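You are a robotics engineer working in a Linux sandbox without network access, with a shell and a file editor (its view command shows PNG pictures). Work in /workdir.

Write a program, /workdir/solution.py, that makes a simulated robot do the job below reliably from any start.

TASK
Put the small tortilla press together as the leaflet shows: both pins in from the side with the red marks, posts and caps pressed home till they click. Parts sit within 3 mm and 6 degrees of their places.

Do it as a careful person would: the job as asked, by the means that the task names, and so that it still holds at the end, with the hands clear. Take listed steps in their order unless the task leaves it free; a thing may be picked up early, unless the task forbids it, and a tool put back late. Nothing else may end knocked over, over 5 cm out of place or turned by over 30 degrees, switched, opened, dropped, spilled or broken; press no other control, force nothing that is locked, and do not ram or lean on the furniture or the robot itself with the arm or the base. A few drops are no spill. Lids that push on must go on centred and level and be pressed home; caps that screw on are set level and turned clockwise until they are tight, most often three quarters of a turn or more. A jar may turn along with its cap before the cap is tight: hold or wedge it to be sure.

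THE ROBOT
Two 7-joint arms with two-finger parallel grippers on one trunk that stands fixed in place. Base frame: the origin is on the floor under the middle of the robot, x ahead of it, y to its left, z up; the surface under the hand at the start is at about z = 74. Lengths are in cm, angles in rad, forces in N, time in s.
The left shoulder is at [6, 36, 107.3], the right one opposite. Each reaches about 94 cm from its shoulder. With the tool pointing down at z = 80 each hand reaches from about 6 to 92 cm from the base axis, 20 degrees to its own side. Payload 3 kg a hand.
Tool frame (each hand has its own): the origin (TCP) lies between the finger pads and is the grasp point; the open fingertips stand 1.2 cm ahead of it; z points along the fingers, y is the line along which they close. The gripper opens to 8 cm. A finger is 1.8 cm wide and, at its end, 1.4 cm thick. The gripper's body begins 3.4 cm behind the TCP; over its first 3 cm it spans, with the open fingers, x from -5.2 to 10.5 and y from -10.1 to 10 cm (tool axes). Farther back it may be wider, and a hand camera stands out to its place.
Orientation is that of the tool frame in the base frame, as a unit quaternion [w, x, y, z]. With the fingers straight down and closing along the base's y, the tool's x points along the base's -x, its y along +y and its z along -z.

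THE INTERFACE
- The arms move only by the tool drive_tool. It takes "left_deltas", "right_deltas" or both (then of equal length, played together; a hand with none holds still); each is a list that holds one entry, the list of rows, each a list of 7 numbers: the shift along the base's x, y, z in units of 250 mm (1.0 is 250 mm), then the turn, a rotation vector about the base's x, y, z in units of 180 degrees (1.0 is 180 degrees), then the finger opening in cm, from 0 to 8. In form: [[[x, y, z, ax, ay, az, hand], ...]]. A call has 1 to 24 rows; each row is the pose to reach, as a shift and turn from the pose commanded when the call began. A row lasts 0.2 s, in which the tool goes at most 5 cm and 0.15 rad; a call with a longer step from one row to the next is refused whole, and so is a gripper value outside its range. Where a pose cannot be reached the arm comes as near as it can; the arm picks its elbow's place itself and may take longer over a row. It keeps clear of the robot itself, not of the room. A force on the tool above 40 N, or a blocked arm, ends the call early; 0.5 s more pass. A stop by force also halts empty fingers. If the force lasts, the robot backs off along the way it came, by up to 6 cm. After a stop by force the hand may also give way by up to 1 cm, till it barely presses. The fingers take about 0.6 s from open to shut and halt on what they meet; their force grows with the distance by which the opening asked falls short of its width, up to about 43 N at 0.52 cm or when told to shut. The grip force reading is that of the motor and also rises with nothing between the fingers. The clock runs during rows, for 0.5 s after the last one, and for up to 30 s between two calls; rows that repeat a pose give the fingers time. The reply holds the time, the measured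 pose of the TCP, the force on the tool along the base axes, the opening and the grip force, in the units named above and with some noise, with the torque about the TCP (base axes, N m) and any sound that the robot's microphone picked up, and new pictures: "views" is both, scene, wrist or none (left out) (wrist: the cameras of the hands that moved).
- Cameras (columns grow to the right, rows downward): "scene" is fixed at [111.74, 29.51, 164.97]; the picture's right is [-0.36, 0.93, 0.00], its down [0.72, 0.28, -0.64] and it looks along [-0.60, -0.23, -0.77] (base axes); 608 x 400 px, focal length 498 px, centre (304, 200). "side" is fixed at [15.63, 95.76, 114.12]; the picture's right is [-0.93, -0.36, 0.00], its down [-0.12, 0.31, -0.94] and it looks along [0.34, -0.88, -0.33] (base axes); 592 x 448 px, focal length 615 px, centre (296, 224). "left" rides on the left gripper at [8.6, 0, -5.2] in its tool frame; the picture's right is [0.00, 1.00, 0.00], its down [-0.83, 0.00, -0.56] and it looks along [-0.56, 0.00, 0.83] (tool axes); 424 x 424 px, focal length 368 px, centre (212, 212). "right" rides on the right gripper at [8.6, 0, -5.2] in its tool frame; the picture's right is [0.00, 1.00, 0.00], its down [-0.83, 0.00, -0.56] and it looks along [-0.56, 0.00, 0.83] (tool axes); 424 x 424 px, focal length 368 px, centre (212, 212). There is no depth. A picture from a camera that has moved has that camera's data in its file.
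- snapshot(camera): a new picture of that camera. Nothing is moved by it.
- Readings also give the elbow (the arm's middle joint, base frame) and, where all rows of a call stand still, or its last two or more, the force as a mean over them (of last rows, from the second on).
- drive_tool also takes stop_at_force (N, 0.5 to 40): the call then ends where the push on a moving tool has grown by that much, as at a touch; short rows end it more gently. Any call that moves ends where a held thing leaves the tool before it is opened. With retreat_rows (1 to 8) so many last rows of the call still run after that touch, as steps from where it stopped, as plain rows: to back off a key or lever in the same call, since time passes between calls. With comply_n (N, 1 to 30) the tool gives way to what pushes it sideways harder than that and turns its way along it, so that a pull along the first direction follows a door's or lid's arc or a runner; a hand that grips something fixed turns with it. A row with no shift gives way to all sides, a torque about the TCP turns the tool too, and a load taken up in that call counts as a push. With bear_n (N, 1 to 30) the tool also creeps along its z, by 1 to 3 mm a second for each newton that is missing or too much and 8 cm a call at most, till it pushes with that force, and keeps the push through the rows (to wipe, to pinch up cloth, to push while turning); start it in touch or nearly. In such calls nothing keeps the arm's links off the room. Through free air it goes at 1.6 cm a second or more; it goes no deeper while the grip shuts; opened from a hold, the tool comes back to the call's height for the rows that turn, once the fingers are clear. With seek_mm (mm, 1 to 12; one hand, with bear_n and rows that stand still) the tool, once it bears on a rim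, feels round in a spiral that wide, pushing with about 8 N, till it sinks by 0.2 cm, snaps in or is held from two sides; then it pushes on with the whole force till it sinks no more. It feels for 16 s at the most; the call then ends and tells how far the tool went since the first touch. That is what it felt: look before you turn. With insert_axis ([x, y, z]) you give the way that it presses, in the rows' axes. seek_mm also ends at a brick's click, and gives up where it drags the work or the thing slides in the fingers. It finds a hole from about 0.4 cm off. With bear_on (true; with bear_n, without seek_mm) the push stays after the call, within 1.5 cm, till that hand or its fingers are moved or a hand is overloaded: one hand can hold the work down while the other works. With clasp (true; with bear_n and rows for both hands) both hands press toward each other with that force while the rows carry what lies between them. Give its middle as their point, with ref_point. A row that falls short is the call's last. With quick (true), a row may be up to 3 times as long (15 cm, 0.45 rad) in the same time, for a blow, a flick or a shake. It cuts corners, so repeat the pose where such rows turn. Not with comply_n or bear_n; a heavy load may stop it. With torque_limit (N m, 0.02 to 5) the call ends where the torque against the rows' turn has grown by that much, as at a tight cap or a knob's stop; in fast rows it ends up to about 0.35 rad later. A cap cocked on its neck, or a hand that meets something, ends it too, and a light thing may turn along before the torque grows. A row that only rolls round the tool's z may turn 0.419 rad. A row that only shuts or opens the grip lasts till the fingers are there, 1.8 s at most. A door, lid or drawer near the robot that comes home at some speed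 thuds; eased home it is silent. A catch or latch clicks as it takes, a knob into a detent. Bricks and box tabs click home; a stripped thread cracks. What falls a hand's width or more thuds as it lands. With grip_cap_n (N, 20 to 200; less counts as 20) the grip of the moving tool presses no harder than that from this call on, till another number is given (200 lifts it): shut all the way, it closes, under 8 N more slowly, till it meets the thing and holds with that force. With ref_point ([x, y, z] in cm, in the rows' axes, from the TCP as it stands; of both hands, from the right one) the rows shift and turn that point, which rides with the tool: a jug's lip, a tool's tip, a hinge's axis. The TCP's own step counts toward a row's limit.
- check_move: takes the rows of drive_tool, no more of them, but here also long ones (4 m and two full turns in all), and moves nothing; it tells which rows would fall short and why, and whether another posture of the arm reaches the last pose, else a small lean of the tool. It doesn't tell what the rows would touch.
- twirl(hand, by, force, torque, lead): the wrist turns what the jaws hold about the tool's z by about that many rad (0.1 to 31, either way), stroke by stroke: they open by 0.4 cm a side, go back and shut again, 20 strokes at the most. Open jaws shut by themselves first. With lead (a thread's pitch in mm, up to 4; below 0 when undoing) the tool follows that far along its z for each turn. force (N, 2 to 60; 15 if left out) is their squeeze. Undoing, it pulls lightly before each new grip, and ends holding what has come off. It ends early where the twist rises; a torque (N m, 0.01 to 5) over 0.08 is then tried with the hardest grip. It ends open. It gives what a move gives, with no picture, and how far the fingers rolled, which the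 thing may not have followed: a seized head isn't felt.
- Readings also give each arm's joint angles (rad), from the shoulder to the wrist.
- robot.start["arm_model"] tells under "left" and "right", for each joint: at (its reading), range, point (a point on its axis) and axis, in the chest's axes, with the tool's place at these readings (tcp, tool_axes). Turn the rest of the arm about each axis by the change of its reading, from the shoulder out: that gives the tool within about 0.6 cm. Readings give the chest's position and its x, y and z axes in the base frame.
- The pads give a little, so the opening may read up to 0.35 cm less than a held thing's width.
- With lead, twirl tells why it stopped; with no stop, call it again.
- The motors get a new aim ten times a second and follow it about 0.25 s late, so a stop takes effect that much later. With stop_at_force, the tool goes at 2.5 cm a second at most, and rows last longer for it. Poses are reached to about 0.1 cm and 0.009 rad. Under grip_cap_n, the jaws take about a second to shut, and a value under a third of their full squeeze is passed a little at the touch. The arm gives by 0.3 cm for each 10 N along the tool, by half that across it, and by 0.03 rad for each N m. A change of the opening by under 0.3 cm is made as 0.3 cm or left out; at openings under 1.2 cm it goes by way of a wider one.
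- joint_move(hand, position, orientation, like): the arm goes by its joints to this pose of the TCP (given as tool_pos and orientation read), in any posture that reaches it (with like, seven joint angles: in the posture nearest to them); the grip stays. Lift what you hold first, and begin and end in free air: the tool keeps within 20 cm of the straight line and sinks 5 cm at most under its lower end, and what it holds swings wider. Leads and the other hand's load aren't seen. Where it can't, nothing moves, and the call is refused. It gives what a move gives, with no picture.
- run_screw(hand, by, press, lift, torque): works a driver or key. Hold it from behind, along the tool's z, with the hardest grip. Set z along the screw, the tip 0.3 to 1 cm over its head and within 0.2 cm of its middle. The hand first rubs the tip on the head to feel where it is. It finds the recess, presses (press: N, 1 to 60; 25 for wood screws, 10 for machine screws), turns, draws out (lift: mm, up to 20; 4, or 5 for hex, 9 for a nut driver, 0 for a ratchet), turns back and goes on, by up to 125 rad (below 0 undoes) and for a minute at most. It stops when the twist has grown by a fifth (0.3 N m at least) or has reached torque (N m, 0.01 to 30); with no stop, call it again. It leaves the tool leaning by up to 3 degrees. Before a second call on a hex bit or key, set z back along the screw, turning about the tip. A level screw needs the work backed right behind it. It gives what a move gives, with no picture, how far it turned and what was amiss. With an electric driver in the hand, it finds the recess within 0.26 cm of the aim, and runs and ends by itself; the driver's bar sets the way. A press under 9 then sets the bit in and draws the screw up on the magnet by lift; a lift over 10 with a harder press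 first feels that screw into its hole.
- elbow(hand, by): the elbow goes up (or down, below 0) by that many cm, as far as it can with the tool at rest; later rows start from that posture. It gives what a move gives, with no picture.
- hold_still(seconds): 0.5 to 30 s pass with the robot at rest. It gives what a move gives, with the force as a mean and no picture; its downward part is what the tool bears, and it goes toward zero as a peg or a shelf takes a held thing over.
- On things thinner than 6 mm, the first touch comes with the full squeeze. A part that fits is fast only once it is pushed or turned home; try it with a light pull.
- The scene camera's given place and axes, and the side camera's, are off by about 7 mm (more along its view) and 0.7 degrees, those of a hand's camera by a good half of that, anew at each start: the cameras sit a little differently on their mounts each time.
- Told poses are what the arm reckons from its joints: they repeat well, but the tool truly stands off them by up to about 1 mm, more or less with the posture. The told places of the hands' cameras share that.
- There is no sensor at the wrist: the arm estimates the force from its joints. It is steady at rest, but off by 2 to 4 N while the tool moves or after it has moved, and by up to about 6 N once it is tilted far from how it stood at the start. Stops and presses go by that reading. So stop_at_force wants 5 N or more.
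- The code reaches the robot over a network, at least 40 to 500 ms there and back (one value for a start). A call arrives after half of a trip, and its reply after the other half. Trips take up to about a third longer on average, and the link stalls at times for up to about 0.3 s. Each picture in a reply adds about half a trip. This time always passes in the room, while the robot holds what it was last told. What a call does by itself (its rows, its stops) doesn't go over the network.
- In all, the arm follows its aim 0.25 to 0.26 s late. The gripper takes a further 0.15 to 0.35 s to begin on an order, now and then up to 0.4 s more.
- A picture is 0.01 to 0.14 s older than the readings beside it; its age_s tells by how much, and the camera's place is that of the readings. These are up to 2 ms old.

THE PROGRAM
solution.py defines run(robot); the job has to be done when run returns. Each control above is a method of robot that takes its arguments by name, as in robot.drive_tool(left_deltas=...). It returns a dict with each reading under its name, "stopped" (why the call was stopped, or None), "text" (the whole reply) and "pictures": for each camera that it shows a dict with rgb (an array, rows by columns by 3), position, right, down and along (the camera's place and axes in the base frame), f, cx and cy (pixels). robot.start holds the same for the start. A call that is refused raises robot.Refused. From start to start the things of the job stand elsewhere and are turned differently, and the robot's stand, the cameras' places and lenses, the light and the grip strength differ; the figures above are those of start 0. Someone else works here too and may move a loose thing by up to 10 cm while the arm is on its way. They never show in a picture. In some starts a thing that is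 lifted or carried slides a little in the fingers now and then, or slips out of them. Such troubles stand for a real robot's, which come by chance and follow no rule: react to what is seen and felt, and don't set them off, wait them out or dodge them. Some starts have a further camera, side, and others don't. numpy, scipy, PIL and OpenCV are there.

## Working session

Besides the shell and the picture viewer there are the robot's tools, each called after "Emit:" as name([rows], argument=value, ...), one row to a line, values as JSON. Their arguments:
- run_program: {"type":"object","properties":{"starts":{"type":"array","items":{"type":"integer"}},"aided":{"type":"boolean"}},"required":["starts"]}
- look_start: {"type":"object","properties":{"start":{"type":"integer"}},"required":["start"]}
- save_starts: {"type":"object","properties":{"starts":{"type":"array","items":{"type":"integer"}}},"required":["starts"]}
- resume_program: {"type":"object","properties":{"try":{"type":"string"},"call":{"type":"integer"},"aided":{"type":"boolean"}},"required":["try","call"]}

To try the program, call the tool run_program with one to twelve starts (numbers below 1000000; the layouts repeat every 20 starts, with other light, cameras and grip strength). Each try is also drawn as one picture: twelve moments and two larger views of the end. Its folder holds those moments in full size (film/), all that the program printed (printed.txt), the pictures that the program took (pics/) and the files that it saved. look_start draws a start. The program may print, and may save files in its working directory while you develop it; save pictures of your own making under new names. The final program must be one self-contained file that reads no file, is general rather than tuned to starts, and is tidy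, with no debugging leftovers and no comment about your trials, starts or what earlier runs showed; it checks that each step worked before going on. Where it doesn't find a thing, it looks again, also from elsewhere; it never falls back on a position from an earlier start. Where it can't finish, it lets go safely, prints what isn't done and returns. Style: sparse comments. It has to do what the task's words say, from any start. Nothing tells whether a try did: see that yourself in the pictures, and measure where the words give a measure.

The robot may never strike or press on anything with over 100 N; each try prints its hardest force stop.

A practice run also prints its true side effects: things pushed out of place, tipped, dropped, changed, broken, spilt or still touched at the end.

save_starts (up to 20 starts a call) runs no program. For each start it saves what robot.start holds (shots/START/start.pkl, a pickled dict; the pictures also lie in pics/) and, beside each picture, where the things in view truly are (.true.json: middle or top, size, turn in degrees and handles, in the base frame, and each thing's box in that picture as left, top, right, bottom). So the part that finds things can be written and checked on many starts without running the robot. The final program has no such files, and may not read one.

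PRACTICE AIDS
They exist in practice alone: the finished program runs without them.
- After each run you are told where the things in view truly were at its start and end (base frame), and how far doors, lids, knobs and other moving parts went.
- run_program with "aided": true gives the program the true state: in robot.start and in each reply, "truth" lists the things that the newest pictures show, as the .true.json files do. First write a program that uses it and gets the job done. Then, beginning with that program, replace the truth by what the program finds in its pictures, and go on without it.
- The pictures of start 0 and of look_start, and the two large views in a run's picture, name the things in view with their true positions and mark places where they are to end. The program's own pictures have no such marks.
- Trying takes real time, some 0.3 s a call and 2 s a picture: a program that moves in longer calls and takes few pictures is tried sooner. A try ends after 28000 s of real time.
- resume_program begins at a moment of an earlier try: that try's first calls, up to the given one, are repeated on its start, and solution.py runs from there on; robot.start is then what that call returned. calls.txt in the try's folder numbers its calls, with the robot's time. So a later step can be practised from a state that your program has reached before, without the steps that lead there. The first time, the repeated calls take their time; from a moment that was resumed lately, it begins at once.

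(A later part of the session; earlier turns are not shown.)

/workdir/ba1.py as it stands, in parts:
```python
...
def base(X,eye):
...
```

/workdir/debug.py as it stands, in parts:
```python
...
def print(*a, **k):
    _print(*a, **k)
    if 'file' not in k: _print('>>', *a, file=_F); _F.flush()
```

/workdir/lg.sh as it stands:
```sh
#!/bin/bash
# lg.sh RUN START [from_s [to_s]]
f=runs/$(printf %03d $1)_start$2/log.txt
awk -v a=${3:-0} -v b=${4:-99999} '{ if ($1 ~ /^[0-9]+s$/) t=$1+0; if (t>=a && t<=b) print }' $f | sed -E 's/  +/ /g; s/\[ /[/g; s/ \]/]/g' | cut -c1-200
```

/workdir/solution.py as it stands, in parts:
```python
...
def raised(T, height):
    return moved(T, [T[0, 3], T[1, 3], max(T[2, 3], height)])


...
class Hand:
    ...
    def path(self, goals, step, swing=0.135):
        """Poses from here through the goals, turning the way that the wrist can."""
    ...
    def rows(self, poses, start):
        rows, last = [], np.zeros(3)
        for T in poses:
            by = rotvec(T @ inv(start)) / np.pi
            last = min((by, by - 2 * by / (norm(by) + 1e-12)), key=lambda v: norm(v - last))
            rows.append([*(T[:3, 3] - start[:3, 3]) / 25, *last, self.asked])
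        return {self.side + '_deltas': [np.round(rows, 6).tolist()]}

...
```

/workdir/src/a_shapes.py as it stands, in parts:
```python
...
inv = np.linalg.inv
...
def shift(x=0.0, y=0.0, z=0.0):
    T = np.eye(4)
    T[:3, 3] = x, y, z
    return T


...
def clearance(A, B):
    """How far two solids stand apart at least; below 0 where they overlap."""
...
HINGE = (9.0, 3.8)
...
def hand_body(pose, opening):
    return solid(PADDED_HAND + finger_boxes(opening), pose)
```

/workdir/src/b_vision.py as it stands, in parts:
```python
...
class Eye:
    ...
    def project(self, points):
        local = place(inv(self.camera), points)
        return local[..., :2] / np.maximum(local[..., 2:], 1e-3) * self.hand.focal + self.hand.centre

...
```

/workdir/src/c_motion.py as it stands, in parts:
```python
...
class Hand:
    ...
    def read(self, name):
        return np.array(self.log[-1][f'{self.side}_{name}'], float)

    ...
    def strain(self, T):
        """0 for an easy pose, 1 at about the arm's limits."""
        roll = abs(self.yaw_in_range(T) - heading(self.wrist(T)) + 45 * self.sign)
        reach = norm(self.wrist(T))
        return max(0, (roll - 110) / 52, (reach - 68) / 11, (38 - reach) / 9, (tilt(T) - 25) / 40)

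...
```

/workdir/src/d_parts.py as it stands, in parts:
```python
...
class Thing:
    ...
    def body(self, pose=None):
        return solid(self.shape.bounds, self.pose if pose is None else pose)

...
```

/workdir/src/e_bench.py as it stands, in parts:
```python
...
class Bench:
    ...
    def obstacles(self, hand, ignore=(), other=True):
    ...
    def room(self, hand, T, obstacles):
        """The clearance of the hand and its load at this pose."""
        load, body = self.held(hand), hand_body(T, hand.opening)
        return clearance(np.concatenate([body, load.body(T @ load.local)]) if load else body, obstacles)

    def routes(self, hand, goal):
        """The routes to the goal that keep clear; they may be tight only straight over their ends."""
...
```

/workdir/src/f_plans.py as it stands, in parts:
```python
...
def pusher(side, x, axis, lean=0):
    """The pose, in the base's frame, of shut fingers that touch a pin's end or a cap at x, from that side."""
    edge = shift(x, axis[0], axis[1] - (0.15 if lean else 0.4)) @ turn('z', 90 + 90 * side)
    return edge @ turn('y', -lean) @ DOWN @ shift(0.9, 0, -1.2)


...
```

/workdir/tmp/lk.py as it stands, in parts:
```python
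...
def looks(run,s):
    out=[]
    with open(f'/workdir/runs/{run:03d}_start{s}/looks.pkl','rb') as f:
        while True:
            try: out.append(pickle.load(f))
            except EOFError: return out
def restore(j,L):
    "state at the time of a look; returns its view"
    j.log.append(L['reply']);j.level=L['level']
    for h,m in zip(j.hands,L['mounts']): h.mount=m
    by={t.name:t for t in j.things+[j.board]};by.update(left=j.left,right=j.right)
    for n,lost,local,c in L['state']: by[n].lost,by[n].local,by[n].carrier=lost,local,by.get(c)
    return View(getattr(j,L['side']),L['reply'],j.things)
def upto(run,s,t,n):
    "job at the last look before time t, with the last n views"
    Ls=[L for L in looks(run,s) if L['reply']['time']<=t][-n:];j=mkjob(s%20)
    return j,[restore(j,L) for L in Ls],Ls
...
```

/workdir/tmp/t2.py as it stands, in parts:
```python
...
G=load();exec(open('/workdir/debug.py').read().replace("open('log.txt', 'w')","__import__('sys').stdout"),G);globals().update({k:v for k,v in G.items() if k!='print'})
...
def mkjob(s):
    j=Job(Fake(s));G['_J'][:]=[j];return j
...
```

Emit:
run_program(starts=[1,12], aided=true)

```text
start 1: the program ran to its end; ended at 888 s after 568 calls; force stops 0; side effects: none; picture: runs/019_start1/film.png
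truly, at the start (base frame, cm): press base middle [47.0, 14.7, 77.7], turned -89.0 degrees; press lid middle [51.1, 51.8, 76.9], turned -3.0 degrees; press lever middle [59.6, -18.3, 76.7], turned -163.0 degrees; long hinge pin middle [50.4, -11.4, 76.2], turned -179.0 degrees; short lever pin middle [43.5, -13.3, 76.2], turned -179.0 degrees; press post middle [36.4, 28.4, 79.2], turned -89.0 degrees; press post middle [37.2, 0.4, 79.2], turned -89.0 degrees; pin cap middle [49.4, 33.7, 76.4], turned 1.0 degrees; pin cap middle [42.4, 33.6, 76.4], turned 1.0 degrees; grey work board middle [47.8, 14.7, 75.1], turned -89.0 degrees; tortilla press leaflet middle [77.3, 16.5, 87.3], turned -89.0 degrees
truly, at the end (base frame, cm): press base middle [47.0, 14.7, 77.7], turned -89.0 degrees; press lid middle [49.3, 14.7, 79.7], turned -88.0 degrees; press lever middle [59.6, -18.3, 76.7], turned -163.0 degrees; long hinge pin middle [56.8, 14.8, 79.0], turned -179.0 degrees; short lever pin middle [43.5, -13.3, 76.2], turned -179.0 degrees; press post middle [38.1, 12.4, 80.3], turned -89.0 degrees; press post middle [38.0, 16.6, 80.3], turned -89.0 degrees; pin cap middle [46.2, 34.1, 76.0], turned -138.0 degrees; pin cap middle [42.4, 33.6, 76.4], turned 2.0 degrees
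Trouble: the right hand has no clear way.
Trouble: the right hand has no clear way.
Trouble: the right hand has no clear way.
Trouble: the right hand has no clear way.
Trouble: the right hand has no clear way.
Trouble: the right hand has no clear way.
Trouble: the right hand has no clear way.
Trouble: the right hand has no clear way.
Trouble: the long pin's cap could not be picked up.
Not done: long pin's cap, lever, short pin, short pin's cap.

start 12: the program ran to its end; ended at 2167 s after 1262 calls; force stops 0; side effects: none; picture: runs/019_start12/film.png
truly, at the start (base frame, cm): press base middle [42.6, 13.0, 77.7], turned -90.0 degrees; press lid middle [54.2, 50.5, 76.9], turned -112.0 degrees; press lever middle [57.7, -8.9, 76.6], turned -177.0 degrees; long hinge pin middle [45.3, -13.1, 76.2], turned 180.0 degrees; short lever pin middle [38.3, -14.8, 76.2], turned 180.0 degrees; press post middle [32.5, 27.1, 79.2], turned -90.0 degrees; press post middle [32.4, -0.9, 79.2], turned -90.0 degrees; pin cap middle [45.6, 32.0, 76.4], turned 0.0 degrees; pin cap middle [38.6, 32.0, 76.4], turned 0.0 degrees; tortilla press leaflet middle [72.5, 15.2, 87.3], turned -89.0 degrees; grey work board middle [43.4, 13.0, 75.1], turned -90.0 degrees
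truly, at the end (base frame, cm): press base middle [39.7, 8.8, 77.7], turned -91.0 degrees; press lid middle [42.0, 8.8, 79.7], turned -91.0 degrees; press lever middle [57.7, -8.9, 76.6], turned -177.0 degrees; long hinge pin middle [49.5, 8.5, 79.0], turned 179.0 degrees; short lever pin middle [38.3, -14.8, 76.2], turned 180.0 degrees; press post middle [30.7, 6.9, 80.3], turned -91.0 degrees; press post middle [30.8, 11.1, 80.3], turned -91.0 degrees; pin cap middle [45.6, 32.0, 76.4], turned 0.0 degrees; pin cap middle [38.6, 32.0, 76.4], turned 0.0 degrees
Trouble: the lid slipped out of the left hand.
Trouble: the long pin's cap could not be picked up.
Trouble: the long pin's cap could not be picked up.
Trouble: the long pin's cap could not be picked up.
Trouble: the long pin's cap is nowhere to be seen.
Trouble: the long pin's cap is nowhere to be seen.
Trouble: the long pin's cap is nowhere to be seen.
Trouble: the long pin's cap is nowhere to be seen.
Trouble: the long pin's cap is nowhere to be seen.
Trouble: the long pin's cap is nowhere to be seen.
Not done: long pin's cap, lever, short pin, short pin's cap.
```

```bash
cd /workdir && ./lg.sh 19 1 | head -110
```

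```text
17s find board @[48.1 14.75 75.02] 2 0.37 0.16 0.13 0.12 11 
17s find leaflet @[68.03 16.72 74.1] 1 0.80 0.60 0.56 0.54 11 
17s find base @[47.47 14.69 77.41] -88 0.55 0.28 0.28 0.19 11 ERR [0.47 -0.01 -0.49] tilt 0
38s calibrate base @[47.04 14.65 77.98] -89 0.88 4 -0.15 -0.18 -0.31 ERR [0.04 -0.05 0.08] tilt 0
58s calibrate base @[47.04 14.62 77.98] -89 0.85 4 -0.26 -0.20 -1.08 ERR [0.04 -0.08 0.08] tilt 0
58s find board @[47.92 14.61 75.24] 1 0.58 0.22 0.21 0.19 11 
58s find leaflet @[67.92 16.42 74.24] 1 0.88 0.68 0.61 0.57 11 
58s find lid @[51.2 51.81 77.27] -3 0.81 0.45 0.39 0.32 11 ERR [0.11 0.04 0.09] tilt 0
58s find lever @[59.61 -18.37 76.88] -164 0.83 0.74 0.63 0.58 31 ERR [0.01 -0.07 0.18] tilt 3
58s find first post @[37.25 0.36 80.18] 91 0.87 0.87 0.87 0.87 11 ERR [0.05 -0.05 0.01] tilt 0
58s find second post @[36.54 28.42 80.26] 90 0.87 0.87 0.14 0.14 11 ERR [0.14 0.01 0.09] tilt 0
58s find long pin @[50.53 -12.06 76.27] 93 0.52 0.44 0.41 0.40 11 ERR [0.11 -0.06 0.07] tilt 90
58s find short pin @[43.5 -13.87 76.25] 89 0.48 0.41 0.38 0.36 11 ERR [0.01 0.03 0.05] tilt 90
58s find long pin's cap @[42.21 33.63 76.38] -178 0.68 0.59 0.58 0.57 11 ERR [-0.19 0.03 -0.02] tilt 90
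58s find short pin's cap @[38.01 -0.72 76.43] 2 0.63 0.58 0.57 0.55 11 ERR [-4.39 -34.32 0.03] tilt 90
95s study first post 2 81 0.02 0.02 0.03 
95s refit first post @[37.14 0.38 80.27] 91 0.81 0.74 ERR [-0.06 -0.02 0.1] tilt 0
95s face first post 0.60 -0.20 
95s take first post right 0.00 0.20 2.92 1.80 
101s refit first post @[37.16 0.38 80.27] 92 0.79 0.84 ERR [-0.04 -0.02 0.1] tilt 0
107s gripped first post 2.91 2.92 
123s study first post 2 3 0.08 0.05 0.04 
133s see base @[47.02 14.66 77.97] -89 0.82 0.82 0.01 ERR [0.02 -0.04 0.07] tilt 0
133s held first post @[38.04 16.59 83.97] 92 0.82 1 [-0.05 -0.03 0.03 | -0.0 0.1 -0.2] ERR [0.04 -0.01 0.] tilt 0
133s goal first post [-2.12 -9.80 1.10 | 0.0 0.0 180.0] 
137s probe first post 0.00 0.00 0 1.28 -0.30 1.20 0.90 
139s post down first post 0.00 0.05 0.08 
145s press first post True 19.40 4 
158s study second post 2 30 0.02 0.02 0.03 
158s refit second post @[36.5 28.37 80.26] 92 0.79 0.80 ERR [0. -0.03 0.09] tilt 0
158s face second post -0.13 -0.19 
158s take second post right 0.44 0.05 2.92 1.80 
163s refit second post @[36.49 28.38 80.26] 92 0.79 0.81 ERR [-0.01 -0.02 0.09] tilt 0
169s gripped second post 2.91 2.92 
187s study second post 2 3 0.08 0.05 0.04 
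196s see base @[47.04 14.66 77.98] -89 0.81 0.81 0.01 ERR [0.04 -0.04 0.08] tilt 0
196s held second post @[38.09 12.36 83.95] 91 0.77 1 [-0.03 -0.03 -0.03 | -0.4 0.2 0.2] ERR [0.08 -0.04 0.08] tilt 1
196s goal second post [2.12 -9.80 1.10 | 0.0 0.0 180.0] 
200s probe second post 0.00 0.00 0 1.16 -0.50 0.60 0.00 
202s post down second post -0.03 0.03 0.08 
207s press second post True 19.70 3 
224s study lid 2 69 0.01 0.02 0.02 
224s refit lid @[51.11 51.84 77.23] -3 0.73 0.71 ERR [0.01 0.07 0.05] tilt 0
224s take lid left 0.00 0.20 3.00 1.80 
229s refit lid @[51.11 51.83 77.23] -3 0.70 0.66 ERR [0.01 0.06 0.05] tilt 0
235s gripped lid 2.99 3.00 
250s study lid 2 1 0.03 0.05 0.04 
256s see base @[47.02 14.66 77.97] -89 0.55 0.57 0.07 ERR [0.02 -0.04 0.07] tilt 0
256s held lid @[49.26 14.71 82.97] -89 0.72 1 [-0.04 0.00 0.00 | -0.0 0.0 -0.0] ERR [-0.01 0.01 -0.01] tilt 0
256s goal lid [0.00 -0.10 2.80 | 0.0 0.0 0.0] 
260s probe lid 0 0 0 1.29 -1.90 0.50 -3.70 
263s laid lid 0.01 -0.05 -0.04 
278s study lid 2 64 0.02 0.03 0.03 
278s see base @[47.04 14.69 77.96] -89 0.69 0.71 0.01 ERR [0.04 -0.01 0.06] tilt 0
278s refit lid @[49.22 14.74 80.05] -89 0.67 0.66 ERR [0.05 0.04 0.07] tilt 0
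278s checked lid -0.01 -0.03 -0.01 0.20 
295s study long pin 2 62 0.02 0.02 0.02 
295s refit long pin @[50.43 -12.03 76.2] 91 0.58 0.61 ERR [0.02 -0.03 -0.01] tilt 90
295s take long pin right 0.34 0.21 1.72 1.80 
299s refit long pin @[50.44 -12.03 76.2] 91 0.54 0.48 ERR [0.02 -0.03 -0.] tilt 90
305s gripped long pin 1.69 1.72 
320s study long pin 2 7 0.04 0.04 0.05 
324s see base @[47.08 14.68 77.95] -89 0.69 0.70 0.02 ERR [0.08 -0.02 0.05] tilt 0
324s refit lid @[49.28 14.71 80.01] -89 0.74 0.74 ERR [0.11 0.01 0.03] tilt 0
324s checked lid 0.01 0.00 0.02 0.44 
324s held long pin @[57.14 1.66 79.15] 92 0.69 27 [-0.01 0.00 -0.02 | 0.0 -0.3 -0.1] ERR [0.02 -0.04 0.06] tilt 90
324s goal long pin [9.20 9.00 3.80 | 0.0 0.0 180.0] 
330s probe long pin 0 0.00 0.00 1.23 -0.40 -1.00 0.50 
342s pin in long pin 0.03 0.01 -0.03 
357s home long pin True -0.00 0 
372s study long pin's cap 2 57 0.02 0.02 0.03 
372s refit long pin's cap @[42.48 33.57 76.28] -180 0.29 0.25 ERR [0.08 -0.03 -0.12] tilt 90
381s study long pin's cap 2 23 0.05 0.06 0.11 
381s find long pin's cap @[49.31 33.79 76.63] 91 0.69 0.64 0.48 0.48 26 ERR [-0.09 0.09 0.23] tilt 90
391s study long pin's cap 2 70 0.02 0.02 0.03 
391s refit long pin's cap @[49.41 33.87 76.48] 91 0.44 0.63 ERR [0.01 0.17 0.08] tilt 90
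391s face long pin's cap -0.20 0 
391s take long pin's cap left 0.83 1.44 1.70 0.80 
394s refit long pin's cap @[49.42 33.82 76.43] -89 0.68 0.70 ERR [0.02 0.12 0.03] tilt 90
402s cap touch long pin's cap True 0.95 0.19 
404s gripped long pin's cap 1.69 1.70 
422s study long pin's cap 2 7 0.06 0.06 0.06 
426s see base @[47.03 14.68 77.94] -89 0.63 0.63 0.02 ERR [0.03 -0.02 0.04] tilt 0
426s held long pin's cap @[56.65 23.32 80.01] -88 0.59 27 [0.07 0.00 0.01 | 0.0 -0.8 -0.1] ERR [0.05 0.12 0.01] tilt 92
426s goal long pin's cap [-6.20 9.00 3.80 | -34.0 0.0 0.0] 
>> Trouble: the right hand has no clear way.
441s study long pin's cap 2 7 0.06 0.06 0.06 
445s see base @[47.03 14.67 77.93] -89 0.63 0.64 0.02 ERR [0.03 -0.03 0.03] tilt 0
445s held long pin's cap @[56.65 23.24 80.03] -89 0.59 27 [-0.06 -0.02 -0.02 | 0.0 -0.0 -0.1] ERR [0.05 0.14 0.03] tilt 91
445s goal long pin's cap [-6.20 9.00 3.80 | -34.0 0.0 0.0] 
>> Trouble: the right hand has no clear way.
448s set down long pin's cap @[55.52 30.81 76.18] -134 [55.52 30.81 76.18 | -0.0 -0.0 -133.6] 0.93 ERR [-1.08 7.71 -3.82] tilt 91
466s study long pin's cap 2 61 0.03 0.02 0.03 
466s refit long pin's cap @[55.56 30.77 76.08] -134 0.72 0.78 ERR [-0.04 -0.03 -0.02] tilt 90
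466s face long pin's cap 0.30 -0.20 
466s take long pin's cap left 1.06 0.13 1.70 0.80 
473s refit long pin's cap @[55.58 30.77 76.06] -134 0.70 0.76 ERR [-0.02 -0.03 -0.04] tilt 90
483s cap touch long pin's cap True -0.07 0.85 
486s gripped long pin's cap 1.69 1.70 
503s study long pin's cap 2 6 0.05 0.08 0.06 
508s see base @[47.03 14.68 77.94] -89 0.66 0.67 0.02 ERR [0.03 -0.02 0.04] tilt 0
508s held long pin's cap @[56.74 23.39 80.03] -89 0.57 27 [0.11 0.00 -0.04 | -0.0 0.8 -0.1] ERR [0.04 0.09 0.03] tilt 90
508s goal long pin's cap [-6.20 9.00 3.80 | -34.0 0.0 0.0] 
>> Trouble: the right hand has no clear way.
525s study long pin's cap 2 7 0.06 0.09 0.07 
530s see base @[47.03 14.67 77.95] -89 0.67 0.68 0.01 ERR [0.03 -0.03 0.05] tilt 0
530s held long pin's cap @[56.68 23.26 80.06] -89 0.53 27 [-0.03 -0.02 -0.01 | 0.0 0.2 -0.1] ERR [-0.02 0.16 0.06] tilt 91
530s goal long pin's cap [-6.20 9.00 3.80 | -34.0 0.0 0.0] 
>> Trouble: the right hand has no clear way.
546s study long pin's cap 2 5 0.05 0.09 0.06 
```

```bash
cd /workdir && ./lg.sh 19 1 560 | grep -v -e study -e 'see base' | head -70; echo ======; ./lg.sh 19 12 0 900| grep -v -e study -e 'see base' | cut -c1-150 | head -120
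```

```text
571s refit long pin's cap @[51.66 26.57 76.11] -89 0.65 0.59 ERR [0.06 -0.03 0.01] tilt 90
571s face long pin's cap 0.30 -0.19 
571s take long pin's cap left 1.41 0.37 1.70 0.80 
577s refit long pin's cap @[51.66 26.58 76.08] -89 0.65 0.75 ERR [0.06 -0.02 -0.02] tilt 90
587s cap touch long pin's cap True -0.05 0.85 
590s gripped long pin's cap 1.69 1.70 
611s held long pin's cap @[56.7 23.26 80.] -89 0.59 27 [-0.00 0.02 0.03 | -0.0 0.7 -0.2] ERR [0. 0.06 0.] tilt 89
611s goal long pin's cap [-6.20 9.00 3.80 | -34.0 0.0 0.0] 
>> Trouble: the right hand has no clear way.
633s held long pin's cap @[56.66 23.41 80.] -89 0.53 27 [0.10 -0.01 -0.00 | 0.0 0.4 -0.1] ERR [-0.04 0.21 0.] tilt 91
633s goal long pin's cap [-6.20 9.00 3.80 | -34.0 0.0 0.0] 
>> Trouble: the right hand has no clear way.
654s held long pin's cap @[56.63 23.29 80.07] -88 0.58 27 [-0.02 -0.01 -0.03 | 0.0 -0.2 -0.1] ERR [0.03 0.09 -0.03] tilt 91
654s goal long pin's cap [-6.20 9.00 3.80 | -34.0 0.0 0.0] 
>> Trouble: the right hand has no clear way.
657s set down long pin's cap @[47.42 34.61 76.18] -44 [47.42 34.61 76.18 | -0.0 -0.0 -43.6] 0.95 ERR [5.02 1.01 -0.22] tilt 90
674s refit long pin's cap @[47.34 34.58 76.13] -46 0.12 0.13 ERR [0.94 -0.82 0.13] tilt 180
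683s find long pin's cap @[55.98 23.12 78.94] 176 0.52 0.41 0.40 0.40 86 ERR [9.58 -12.28 2.94] tilt 180
694s refit long pin's cap @[55.09 22.58 78.91] 179 0.03 0.18 ERR [8.69 -12.82 2.91] tilt 180
704s find long pin's cap @[46.52 35.36 76.19] 104 0.44 0.44 0.44 0.44 86 ERR [0.12 -0.04 0.19] tilt 180
715s refit long pin's cap @[46.49 35.39 76.08] -15 0.70 0.74 ERR [0.09 -0.01 0.08] tilt 180
715s face long pin's cap 0 0.60 
715s take long pin's cap left 1.31 18.48 1.70 0.80 
721s refit long pin's cap @[46.46 35.37 76.07] 123 0.61 0.58 ERR [0.06 -0.03 0.07] tilt 180
728s gripped long pin's cap 1.72 1.70 
730s set down long pin's cap @[47.42 34.61 76.18] 46 [47.42 34.61 76.47 | -151.5 -65.0 -37.7] 43.90 ERR [1.02 -0.79 0.18] tilt 180
753s refit long pin's cap @[47.66 34.61 76.52] 52 0.07 0.15 ERR [1.46 0.51 0.52] tilt 180
766s find long pin's cap @[39.8 20.36 80.93] 1 0.50 0.39 0.39 0.36 86 ERR [-2.6 -13.24 4.53] tilt 90
780s refit long pin's cap @[39.45 20.32 80.58] 2 0.08 0.08 ERR [-2.95 -13.28 4.18] tilt 90
790s find long pin's cap @[46.23 34.16 74.68] 76 0.43 0.43 0.43 0.43 86 ERR [0.03 0.06 -1.32] tilt 180
801s refit long pin's cap @[46.2 34.13 74.62] -78 0.17 0.15 ERR [0. 0.03 -1.38] tilt 180
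813s find long pin's cap @[45.48 33.74 78.73] 49 0.34 0.34 0.34 0.34 86 ERR [-0.72 -0.36 2.73] tilt 180
839s find long pin's cap @[42.37 33.26 74.9] 1 0.49 0.44 0.43 0.41 81 ERR [-0.03 -0.34 -1.5] tilt 90
857s refit long pin's cap @[42.32 33.52 75.01] 3 0.07 0.13 ERR [-0.08 -0.08 -1.39] tilt 90
865s find long pin's cap @[42.41 33.57 76.55] -90 0.38 0.37 0.34 0.34 86 ERR [0.01 -0.03 0.15] tilt 90
888s find long pin's cap @[42.22 32.81 79.25] -88 0.42 0.41 0.40 0.38 81 ERR [-0.18 -0.79 2.85] tilt 90
>> Trouble: the long pin's cap could not be picked up.
>> Not done: long pin's cap, lever, short pin, short pin's cap.
======
19s find board @[39.24 13.44 75.36] -0 0.34 0.33 0.31 0.25 11 
19s find leaflet @[63.37 15.04 74.04] 1 0.60 0.47 0.42 0.42 11 
19s find base @[41.83 13.48 78.55] -90 0.50 0.49 0.19 0.16 11 ERR [-0.77 0.48 0.65] tilt 0
38s calibrate base @[42.65 13. 77.97] -90 0.87 4 -0.01 -0.25 -1.06 ERR [0.05 0. 0.07] tilt 0
60s calibrate base @[42.64 13.02 77.95] -90 0.89 4 -0.06 0.42 0.75 ERR [0.04 0.02 0.05] tilt 0
60s find board @[43.54 13.06 75.16] -0 0.68 0.46 0.34 0.26 11 
60s find leaflet @[63.05 15.13 74.28] 0 0.89 0.58 0.58 0.57 11 
60s find lid @[54.34 50.45 77.29] -112 0.82 0.70 0.36 0.35 11 ERR [0.17 -0.06 0.11] tilt 0
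60s find lever @[57.64 -10.55 77.19] -176 0.60 0.37 0.36 0.34 31 ERR [-0.06 -1.65 0.59] tilt 21
60s find first post @[32.44 -0.92 80.28] -91 0.80 0.80 0.73 0.73 11 ERR [0.04 -0.02 0.11] tilt 0
60s find second post @[32.56 27.07 80.21] 90 0.73 0.73 0.11 0.11 11 ERR [0.06 -0.03 0.04] tilt 0
60s find long pin @[45.28 -13.64 76.24] 91 0.52 0.42 0.37 0.37 11 ERR [-0.03 0.06 0.05] tilt 90
60s find short pin @[38.23 -15.31 76.2] 91 0.46 0.35 0.33 0.32 11 ERR [-0.08 0.09 0.] tilt 90
60s find long pin's cap @[38.42 32.05 76.22] -178 0.69 0.67 0.63 0.61 11 ERR [-0.18 0.05 -0.18] tilt 90
60s find short pin's cap @[45.4 31.98 76.25] -180 0.67 0.59 0.58 0.52 11 ERR [-0.2 -0.02 -0.15] tilt 90
91s refit first post @[32.39 -0.92 80.26] -90 0.83 0.86 ERR [-0.01 -0.02 0.09] tilt 0
91s face first post 0.60 -0.37 
91s take first post right 0.00 0.17 2.92 1.80 
100s refit first post @[32.39 -0.93 80.25] -90 0.82 0.83 ERR [-0.01 -0.03 0.08] tilt 0
105s gripped first post 2.92 2.92 
132s held first post @[33.63 15.18 84.01] -90 0.79 1 [-0.01 0.03 -0.06 | 0.0 0.3 0.0] ERR [0.03 -0.02 0.04] tilt 0
132s goal first post [-2.12 -9.80 1.10 | 0.0 0.0 0.0] 
136s probe first post 0.00 0.00 0 1.15 2.00 0.00 0.50 
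138s post down first post -0.00 -0.02 0.12 
146s press first post True 20.50 5 
159s refit second post @[32.51 27.05 80.25] 90 0.81 0.81 ERR [0.02 -0.05 0.08] tilt 0
159s face second post 0.18 -0.35 
159s take second post right 0.36 0.27 2.92 1.80 
164s refit second post @[32.49 27.05 80.25] 90 0.77 0.80 ERR [-0.01 -0.05 0.08] tilt 0
170s gripped second post 2.90 2.92 
196s held second post @[33.65 11.01 84.03] 89 0.73 1 [0.00 -0.03 -0.02 | 0.3 0.1 0.2] ERR [-0.05 0.01 0.06] tilt 0
196s goal second post [2.12 -9.80 1.10 | 0.0 0.0 180.0] 
200s probe second post 0.00 0.00 0 1.22 0.60 -1.40 -0.90 
202s post down second post -0.02 0.06 0.10 
208s press second post True 19.80 4 
226s refit base @[42.65 13.01 77.96] -90 0.71 0.68 ERR [0.05 0.01 0.06] tilt 0
226s take base left 0.00 0.04 2.00 1.10 
236s refit base @[42.65 13. 77.96] -90 0.68 0.85 ERR [0.05 -0. 0.06] tilt 0
241s gripped base 2.00 2.00 
257s refit base @[39.7 8.81 77.94] -91 0.70 0.70 ERR [0. 0.01 0.04] tilt 0
267s refit lid @[54.2 50.44 77.23] -112 0.77 0.76 ERR [0.03 -0.07 0.05] tilt 0
267s take lid left 0.08 0.31 3.00 1.80 
272s refit lid @[54.18 50.45 77.22] -112 0.71 0.67 ERR [0.01 -0.07 0.04] tilt 0
278s gripped lid 2.99 3.00 
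 ! 282s left [51.24 43.59 90.26] ['heard: thud', 'stopped in row 6 (left hand): the held thing left the tool; the commanded pose is now the measured o
>> Trouble: the lid slipped out of the left hand.
292s find lid @[53.33 47.24 77.35] -110 0.78 0.50 0.36 0.30 13 ERR [0.06 0.02 0.17] tilt 0
302s refit lid @[53.3 47.2 77.23] -110 0.78 0.79 ERR [0.03 -0.01 0.05] tilt 0
302s take lid left 0.23 0.27 3.00 1.80 
307s refit lid @[53.3 47.2 77.22] -110 0.75 0.68 ERR [0.02 -0.01 0.04] tilt 0
313s gripped lid 2.99 3.00 
336s held lid @[41.92 8.84 83.] -91 0.66 1 [0.03 0.00 -0.07 | 0.2 0.2 0.0] ERR [-0.05 -0.06 0.02] tilt 0
336s goal lid [0.00 -0.10 2.80 | 0.0 0.0 0.0] 
340s probe lid 0 0 0 1.26 -1.10 -0.60 -2.20 
343s laid lid 0.01 -0.02 -0.02 
355s refit lid @[41.96 8.86 80.07] -92 0.64 0.72 ERR [-0.01 0.06 0.09] tilt 0
355s checked lid 0.03 0.04 0.03 0.81 
373s refit long pin @[45.26 -13.72 76.2] 90 0.68 0.64 ERR [-0.03 -0.02 -0.] tilt 90
373s take long pin right 0.34 0.03 1.72 1.80 
377s refit long pin @[45.27 -13.73 76.2] 90 0.64 0.57 ERR [-0.03 -0.03 -0.] tilt 90
383s gripped long pin 1.69 1.72 
401s refit lid @[41.97 8.79 80.02] -92 0.74 0.69 ERR [0. -0.01 0.04] tilt 0
401s checked lid 0.02 0.03 -0.01 0.37 
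401s held long pin @[49.28 -4.65 79.05] 88 0.62 1 [0.04 -0.02 -0.01 | 0.0 0.1 0.3] ERR [-0. -0.05 0.05] tilt 90
401s goal long pin [9.20 9.00 3.80 | 0.0 0.0 180.0] 
405s probe long pin 0 0.00 0.00 1.24 0.60 -1.10 -1.40 
416s pin in long pin 0.01 0.04 -0.03 
431s home long pin True -0.04 0 
445s refit long pin's cap @[38.31 32.02 76.06] 180 0.40 0.22 ERR [-0.29 0.02 -0.34] tilt 90
455s find long pin's cap @[38.54 32.13 76.34] 89 0.36 0.35 0.33 0.31 86 ERR [-0.06 0.13 -0.06] tilt 90
481s find long pin's cap @[32.63 3.6 80.87] -1 0.46 0.44 0.43 0.43 81 ERR [-5.97 -28.4 4.47] tilt 90
498s refit long pin's cap @[32.81 3.89 81.12] 10 0.01 0.17 ERR [-5.79 -28.11 4.72] tilt 90
509s find long pin's cap @[18.8 6.87 75.93] 5 0.27 0.25 0.25 0.25 86 ERR [-19.8 -25.13 -0.47] tilt 90
534s find long pin's cap @[45.94 32.14 75.16] -177 0.43 0.41 0.41 0.40 81 ERR [0.34 0.14 -1.24] tilt 90
550s refit long pin's cap @[46.05 32. 75.72] -179 0.03 0.27 ERR [0.45 -0. -0.68] tilt 90
562s find long pin's cap @[38.32 31.99 76.22] 179 0.35 0.34 0.34 0.28 86 ERR [-0.28 -0.01 -0.18] tilt 90
584s find long pin's cap @[45.05 31.91 78.8] -179 0.46 0.42 0.41 0.41 81 ERR [-0.55 -0.09 2.4] tilt 90
600s refit long pin's cap @[45.52 31.87 78.73] 179 0.03 0.05 ERR [-0.08 -0.13 2.33] tilt 90
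609s find long pin's cap @[38.62 32.07 76.5] -91 0.39 0.36 0.33 0.33 86 ERR [0.02 0.07 0.1] tilt 90
631s find long pin's cap @[38.46 31.92 78.91] -180 0.42 0.41 0.40 0.38 81 ERR [-0.14 -0.08 2.51] tilt 90
648s refit long pin's cap @[37.99 31.88 79.11] -179 0.20 0.05 ERR [-0.61 -0.12 2.71] tilt 90
658s find long pin's cap @[49.14 18.02 80.79] 174 0.47 0.35 0.34 0.31 86 ERR [3.54 -13.98 4.39] tilt 90
672s refit long pin's cap @[49.49 17.88 80.71] 179 0.01 0.21 ERR [3.89 -14.12 4.31] tilt 90
682s find long pin's cap @[38.63 32.08 76.43] -89 0.33 0.31 0.31 0.26 86 ERR [0.03 0.08 0.03] tilt 90
703s find long pin's cap @[38.4 32.15 76.38] 180 0.42 0.38 0.36 0.34 81 ERR [-0.2 0.15 -0.02] tilt 90
719s refit long pin's cap @[38.3 32.06 76.04] 179 0.39 0.22 ERR [-0.3 0.06 -0.36] tilt 90
728s find long pin's cap @[49.12 18.18 80.94] 175 0.36 0.30 0.30 0.23 86 ERR [3.52 -13.82 4.54] tilt 90
748s find long pin's cap @[38.41 31.73 74.91] 180 0.36 0.31 0.26 0.26 81 ERR [-0.19 -0.27 -1.49] tilt 90
>> Trouble: the long pin's cap could not be picked up.
763s refit long pin's cap @[38.43 31.67 75.21] 179 0.20 0.19 ERR [-0.17 -0.33 -1.19] tilt 90
773s find long pin's cap @[45.63 30.66 74.96] -75 0.23 0.23 0.22 0.22 86 ERR [0.03 -1.34 -1.44] tilt 90
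792s find long pin's cap @[32.63 3.19 80.83] -1 0.29 0.29 0.27 0.26 81 ERR [-5.97 -28.81 4.43] tilt 90
808s refit long pin's cap @[32.81 3.14 81.21] 10 0.01 0.09 ERR [-5.79 -28.86 4.81] tilt 90
817s find long pin's cap @[44.55 0.1 80.61] 88 0.35 0.31 0.30 0.30 86 ERR [-1.05 -31.9 4.21] tilt 90
838s find long pin's cap @[30.1 4.14 76.09] 87 0.28 0.27 0.25 0.25 81 ERR [-8.5 -27.86 -0.31] tilt 90
 check left fall short: row 6, 7 (row 6: joint 3, 7 at its end (1 is at the shoulder); short by 11.1 cm and 0.017 rad; another posture of the 
 check left fall short: row 6, 7, 8 (row 6: joint 3, 7 at its end (1 is at the shoulder); short by 1.2 cm and 0.017 rad; another posture of th
 check left fall short: row 5, 6, 7 (row 5: joint 3, 7 at its end (1 is at the shoulder); short by 2.4 cm and 0.035 rad; another posture of th
 check left fall short: row 6, 7 (row 6: joint 3, 7 at its end (1 is at the shoulder); short by 5.1 cm and 0.017 rad; another posture of the a
857s refit long pin's cap @[30.15 4.11 75.67] 86 0.14 0.12 ERR [-8.45 -27.89 -0.73] tilt 90
869s find long pin's cap @[16.51 -2.33 80.91] -1 0.29 0.29 0.28 0.26 86 ERR [-22.09 -34.33 4.51] tilt 90
890s find long pin's cap @[38.49 31.01 80.95] -179 0.30 0.29 0.29 0.29 81 ERR [-0.11 -0.99 4.55] tilt 90
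```

```bash
cd /workdir && cat > tmp/v1.py <<'EOF'
from lk import *
import sys
ims=[]
for run,s,ts in ((19,12,(445,455,19)),(19,1,(372,381,17))):
    Ls=looks(run,s); row=[]
    for t in ts:
        sel=[L for L in Ls if L['reply']['time']<=t+.5][-2:] if t>20 else Ls[:2]
        for L in sel:
            j=mkjob(s);v=restore(j,L)
            c=v.project(np.array([[38.6,32,76.4] if s==12 else [42.4,33.6,76.4]]))[0].astype(int)
            im=cv2.copyMakeBorder(v.rgb[...,::-1].astype(np.uint8),60,60,60,60,0)
            c=np.clip(c,0,423);r=50 if t>20 else 30
            row.append(cv2.resize(im[c[1]+60-r:c[1]+60+r,c[0]+60-r:c[0]+60+r][::-1,::-1],(260,260),interpolation=cv2.INTER_CUBIC))
    ims.append(np.hstack(row))
cv2.imwrite('/workdir/tmp/a.png',np.vstack(ims))
EOF
cd tmp && python3 v1.py
```

```text
(no output)
```

View /workdir/tmp/a.png

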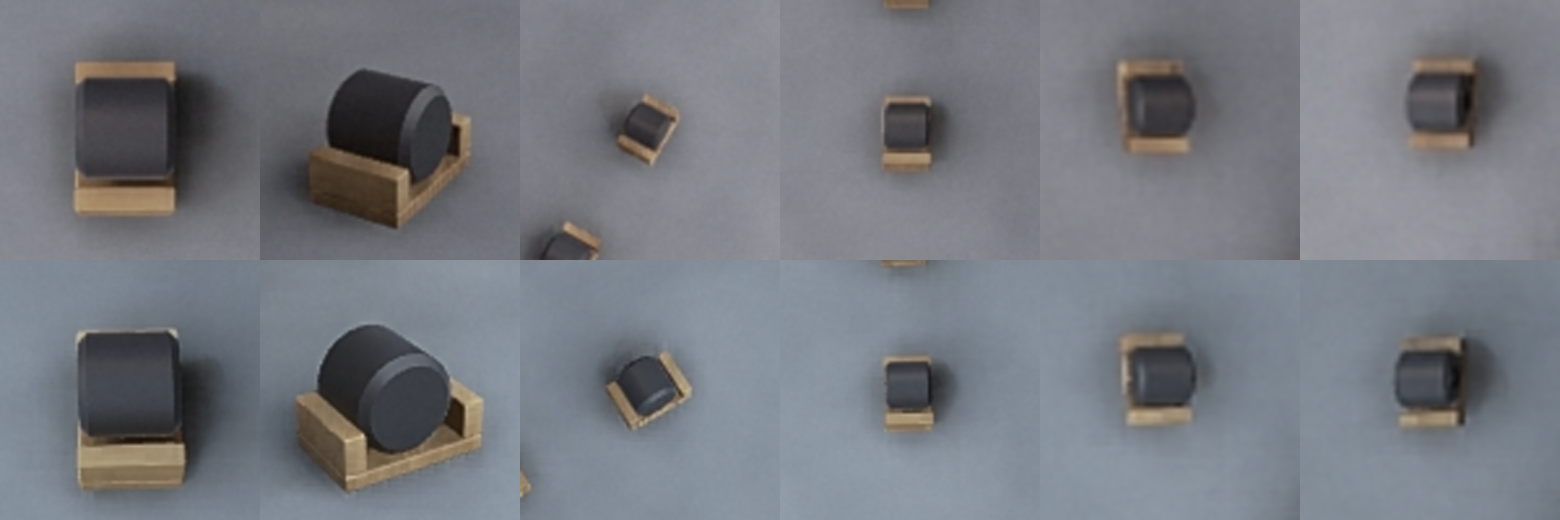

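```bash
cd /workdir && cat > tmp/v2.py <<'EOF'
from lk import *
for t in (426,508):
    j,V,Ls=upto(19,1,t,3)
    B=j.base.pose;cap=j.caps[0]
    print('left tool in base',G['_fmt'](inv(B)@j.left.pose),(inv(B)@j.left.pose)[:3,0],'opening',j.left.opening,j.right.opening, 'grip',G['_fmt'](inv(cap.local)))
    j.log[-1]={**j.log[-1],'right_tool_pos':j.right.rest[:3,3],'right_orientation':[0,0,1,0]}
    for lean in (0,20,30):
        home=B@pusher(1,6.6,HINGE,lean);T=shift(*.7*B[:3,0])@home
        print(lean,clearance(hand_body(home,.1),hand_body(j.left.pose,1.7)),j.right.strain(T),j.room(j.right,T,j.obstacles(j.right)),[round(clearance(hand_body(T,j.right.opening),t.body()),2) for t in j.things if t.known and t.carrier is not j.right])
EOF
cd tmp && python3 v2.py; grep -n "home\|check right" ../runs/019_start1/log.txt | head; grep -n "home" ../runs/018_start2/log.txt ../runs/017_start0/log.txt
```

```text
left tool in base [-8.67 9.54 5.63 | -0.2 171.9 -52.8] [-1. -0. -0.] opening 1.69 0.0 grip [-0.31 -0.00 1.02 | 0.0 -179.9 0.0]
0 3.1935374579488784 0 0.4361849461734494 [np.float64(4.34), np.float64(0.7), np.float64(6.64), np.float64(6.64), np.float64(0.44), np.float64(0.58), np.float64(9.38), np.float64(4.56), np.float64(11.24), np.float64(7.9)]
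20 6.692179720620347 0 0.509815481342147 [np.float64(3.71), np.float64(0.65), np.float64(8.09), np.float64(6.64), np.float64(0.51), np.float64(0.68), np.float64(12.17), np.float64(0.57), np.float64(9.98), np.float64(7.88)]
30 7.89198181114768 0.12325529002328812 -0.35513828788760365 [np.float64(3.27), np.float64(0.47), np.float64(8.89), np.float64(6.64), np.float64(0.48), np.float64(0.68), np.float64(13.37), np.float64(-0.36), np.float64(8.0), np.float64(7.88)]
left tool in base [-8.67 9.63 5.64 | 0.4 172.1 -52.6] [-1.  0. -0.] opening 1.69 0.0 grip [-0.26 -0.00 1.02 | 0.0 179.9 0.0]
0 3.152231764880664 0 0.43618494617345327 [np.float64(4.4), np.float64(0.7), np.float64(6.64), np.float64(6.64), np.float64(0.44), np.float64(0.58), np.float64(9.45), np.float64(4.54), np.float64(11.12), np.float64(7.82)]
20 6.677246503508003 0 0.5098154813421499 [np.float64(3.77), np.float64(0.65), np.float64(8.09), np.float64(6.64), np.float64(0.51), np.float64(0.68), np.float64(12.22), np.float64(0.54), np.float64(9.98), np.float64(7.8)]
30 7.876390022197946 0.12324778740572997 -0.39270978032955906 [np.float64(3.33), np.float64(0.47), np.float64(8.89), np.float64(6.64), np.float64(0.48), np.float64(0.68), np.float64(13.42), np.float64(-0.39), np.float64(7.99), np.float64(7.8)]
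70:357s home long pin  True -0.00 0 
../runs/018_start2/log.txt:67:407s home long pin  True 0.00 0 
../runs/018_start2/log.txt:78:464s home long pin  True -0.06 0 
../runs/018_start2/log.txt:107:642s home short pin  True -0.08 0 
../runs/018_start2/log.txt:118:705s home short pin  True -0.03 30 
../runs/017_start0/log.txt:79:379s home long pin  True -0.00 0
../runs/017_start0/log.txt:90:434s home long pin  True -0.02 0
../runs/017_start0/log.txt:170:598s home short pin  True -0.03 0
../runs/017_start0/log.txt:181:645s home short pin  True 0.16 30
../runs/017_start0/log.txt:199:751s home short pin  True 0.21 30
```

```bash
cd /workdir && awk '$2>=420 && $2<=432' runs/019_start1/calls.txt; cat mk.sh; cat devlib.py | head -30; cat > tmp/v2.py <<'EOF'
from lk import *
j,V,Ls=upto(19,1,426,3)
B=j.base.pose;cap=j.caps[0]
j.log[-1]={**j.log[-1],'right_tool_pos':j.right.rest[:3,3],'right_orientation':[0,0,1,0]}
home=B@pusher(1,6.6,HINGE,0);T=shift(*.7*B[:3,0])@home
for r in j.routes(j.right,T): print([x[:3,3].round(0) for x in r])
print(np.round(T,3).tolist(), j.left.read('joint angles'), j.left.read('elbow'))
EOF
cd tmp; python3 v2.py
```

```text
231 421.0 s drive_tool
232 421.8 s drive_tool
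233 422.1 s check_move
234 425.9 s drive_tool
235 427.6 s check_move
236 427.7 s check_move
237 428.9 s drive_tool
238 429.1 s check_move
239 430.3 s drive_tool
240 431.2 s drive_tool
241 431.7 s check_move
#!/bin/bash
# usage: mk.sh exp.py [cal.pkl]
cat src/*.py dev_exp.py > solution.py
if [ -n "$2" ]; then python3 -c "
import pickle,base64;print('CAL=pickle.loads(__import__(\"base64\").b64decode(%r))'%base64.b64encode(open('$2','rb').read()))" >> solution.py; fi
cat $1 >> solution.py
import pickle,glob,sys
def load(*names):
    g={}
    for f in sorted(glob.glob('/workdir/src/*.py')):
        if not names or f.split('/')[-1][0] in names: exec(compile(open(f).read(),f,'exec'),g)
    return g
[array([ 40., -56., 103.]), array([ 40., -56., 103.]), array([57.,  7., 84.]), array([57.,  7., 84.]), array([57.,  7., 80.])]
[array([ 40., -56., 103.]), array([ 40., -56., 103.]), array([57.,  7., 90.]), array([57.,  7., 90.]), array([57.,  7., 80.])]
[array([ 40., -56., 103.]), array([ 40., -56., 103.]), array([57.,  7., 97.]), array([57.,  7., 97.]), array([57.,  7., 80.])]
[array([ 40., -56., 105.]), array([ 40., -56., 105.]), array([ 57.,   7., 105.]), array([ 57.,   7., 105.]), array([57.,  7., 80.])]
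[array([ 40., -56., 113.]), array([ 40., -56., 113.]), array([ 57.,   7., 113.]), array([ 57.,   7., 113.]), array([57.,  7., 80.])]
[array([ 40., -56., 103.]), array([ 32., -56., 103.]), array([49.,  7., 84.]), array([57.,  7., 84.]), array([57.,  7., 80.])]
[array([ 40., -56., 103.]), array([ 32., -56., 103.]), array([49.,  7., 90.]), array([57.,  7., 90.]), array([57.,  7., 80.])]
[array([ 40., -56., 103.]), array([ 32., -56., 103.]), array([49.,  7., 97.]), array([57.,  7., 97.]), array([57.,  7., 80.])]
[array([ 40., -56., 105.]), array([ 32., -56., 105.]), array([ 49.,   7., 105.]), array([ 57.,   7., 105.]), array([57.,  7., 80.])]
[array([ 40., -56., 113.]), array([ 32., -56., 113.]), array([ 49.,   7., 113.]), array([ 57.,   7., 113.]), array([57.,  7., 80.])]
[array([ 40., -56., 103.]), array([ 48., -56., 103.]), array([65.,  7., 90.]), array([57.,  7., 90.]), array([57.,  7., 80.])]
[array([ 40., -56., 103.]), array([ 48., -56., 103.]), array([65.,  7., 97.]), array([57.,  7., 97.]), array([57.,  7., 80.])]
[array([ 40., -56., 105.]), array([ 48., -56., 105.]), array([ 65.,   7., 105.]), array([ 57.,   7., 105.]), array([57.,  7., 80.])]
[array([ 40., -56., 113.]), array([ 48., -56., 113.]), array([ 65.,   7., 113.]), array([ 57.,   7., 113.]), array([57.,  7., 80.])]
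[[0.024, -1.0, -0.001, 57.078], [-1.0, -0.024, -0.001, 6.718], [0.001, 0.001, -1.0, 79.846], [0.0, 0.0, 0.0, 1.0]] [-2.25 -0.89  2.33  1.75  0.67  1.46 -1.78] [ 28.29  17.9  122.89]
```

```bash
cd /workdir && cat src/*.py > solution.py && cat >> solution.py <<'EOF'

def note(*a): pass
def run(robot):
    print({k: v for k, v in robot.start.items() if 'joint' in k or 'elbow' in k or 'tool_pos' in k})
    h = Hand.__new__(Hand); h.robot, h.side, h.log, h.sign, h.asked = robot, 'right', [robot.start], -1, 0.0
    h.shoulder = np.array([6, -36, 107.3])
    T = np.array([[0.024, -1.0, -0.001, 57.078], [-1.0, -0.024, -0.001, 6.718], [0.001, 0.001, -1.0, 79.846], [0.0, 0.0, 0.0, 1.0]])
    T[:3,:3] = Rotation.from_matrix(T[:3,:3]).as_matrix()
    def chk():
        for z in (84, 97):
            print(robot.check_move(**h.rows(h.path([raised(T, z), T], 15, 0.6), h.pose))['text'])
    chk()
    for by in (10, -10):
        r = robot.elbow(hand='left', by=by)
        print(by, r['left_elbow'], r['left_joint angles'], r['stopped'])
        chk()
EOF
```

```text
(no output)
```

Emit:
resume_program(try="019_start1", call=234)

```text
start 1: the program ran to its end; ended at 430 s after 8 calls; force stops 0; side effects: tp hinge cap is still touched; picture: runs/020_start1/film.png
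truly, at the start (base frame, cm): press base middle [47.0, 14.7, 77.7], turned -89.0 degrees; press lid middle [51.1, 51.8, 76.9], turned -3.0 degrees; press lever middle [59.6, -18.3, 76.7], turned -163.0 degrees; long hinge pin middle [50.4, -11.4, 76.2], turned -179.0 degrees; short lever pin middle [43.5, -13.3, 76.2], turned -179.0 degrees; press post middle [36.4, 28.4, 79.2], turned -89.0 degrees; press post middle [37.2, 0.4, 79.2], turned -89.0 degrees; pin cap middle [49.4, 33.7, 76.4], turned 1.0 degrees; pin cap middle [42.4, 33.6, 76.4], turned 1.0 degrees; grey work board middle [47.8, 14.7, 75.1], turned -89.0 degrees; tortilla press leaflet middle [77.3, 16.5, 87.3], turned -89.0 degrees
truly, at the end (base frame, cm): press base middle [47.0, 14.7, 77.7], turned -89.0 degrees; press lid middle [49.3, 14.7, 79.7], turned -88.0 degrees; press lever middle [59.6, -18.3, 76.7], turned -163.0 degrees; long hinge pin middle [56.8, 14.8, 79.0], turned -179.0 degrees; short lever pin middle [43.5, -13.3, 76.2], turned -179.0 degrees; press post middle [38.1, 12.4, 80.3], turned -89.0 degrees; press post middle [38.0, 16.6, 80.3], turned -89.0 degrees; pin cap middle [56.7, 23.2, 80.1], turned 4.0 degrees; pin cap middle [42.4, 33.6, 76.4], turned 2.0 degrees; grey work board middle [47.8, 14.7, 75.1], turned -89.0 degrees; tortilla press leaflet middle [77.3, 16.5, 87.3], turned -89.0 degrees
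{'left_tool_pos': [57.22, 23.58, 80.88], 'left_joint angles': [-2.248, -0.887, 2.325, 1.754, 0.672, 1.463, -1.784], 'left_elbow': [28.31, 17.9, 122.9], 'right_tool_pos': [40.02, -56.04, 102.92], 'right_joint angles': [-2.576, 0.798, 2.122, 2.564, -0.717, 1.185, 0.042], 'right_elbow': [-6.8, -52.38, 132.49], "right joints allow a turn about the tool's z of": [2.094, -4.014]}
right hand would fall short: row 5, 6 (row 5: the arm would meet the other arm; short by 2.3 cm and 0.052 rad; no clear posture reaches the last pose from here; it does with the tool turned by [0.0, -0.262, 0.0] rad about the base axes)
right hand would fall short: row 5, 6, 7 (row 5: the arm would meet the other arm; short by 3.0 cm and 0.07 rad; no clear posture reaches the last pose from here; it does with the tool turned by [0.0, -0.262, 0.0] rad about the base axes)
10 [30.29, 26.1, 126.69] [-2.656, -0.689, 2.815, 1.785, 0.328, 1.314, -1.562] None
every row is in reach
right hand would fall short: row 5, 6, 7 (row 5: the arm would meet the other arm; short by 0.8 cm and 0.017 rad; another posture of the arm reaches the last pose)
-10 [26.48, 12.6, 117.09] [-2.051, -1.143, 2.019, 1.721, 0.946, 1.658, -1.934] None
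right hand would fall short: row 5, 6 (row 5: the arm would meet the other arm; short by 5.5 cm and 0.122 rad; no clear posture reaches the last pose from here; it does with the tool turned by [0.175, 0.192, 0.0] rad about the base axes)
right hand would fall short: row 5, 6, 7 (row 5: the arm would meet the other arm; short by 6.4 cm and 0.157 rad; no clear posture reaches the last pose from here; it does with the tool turned by [0.175, 0.192, 0.0] rad about the base axes)
```

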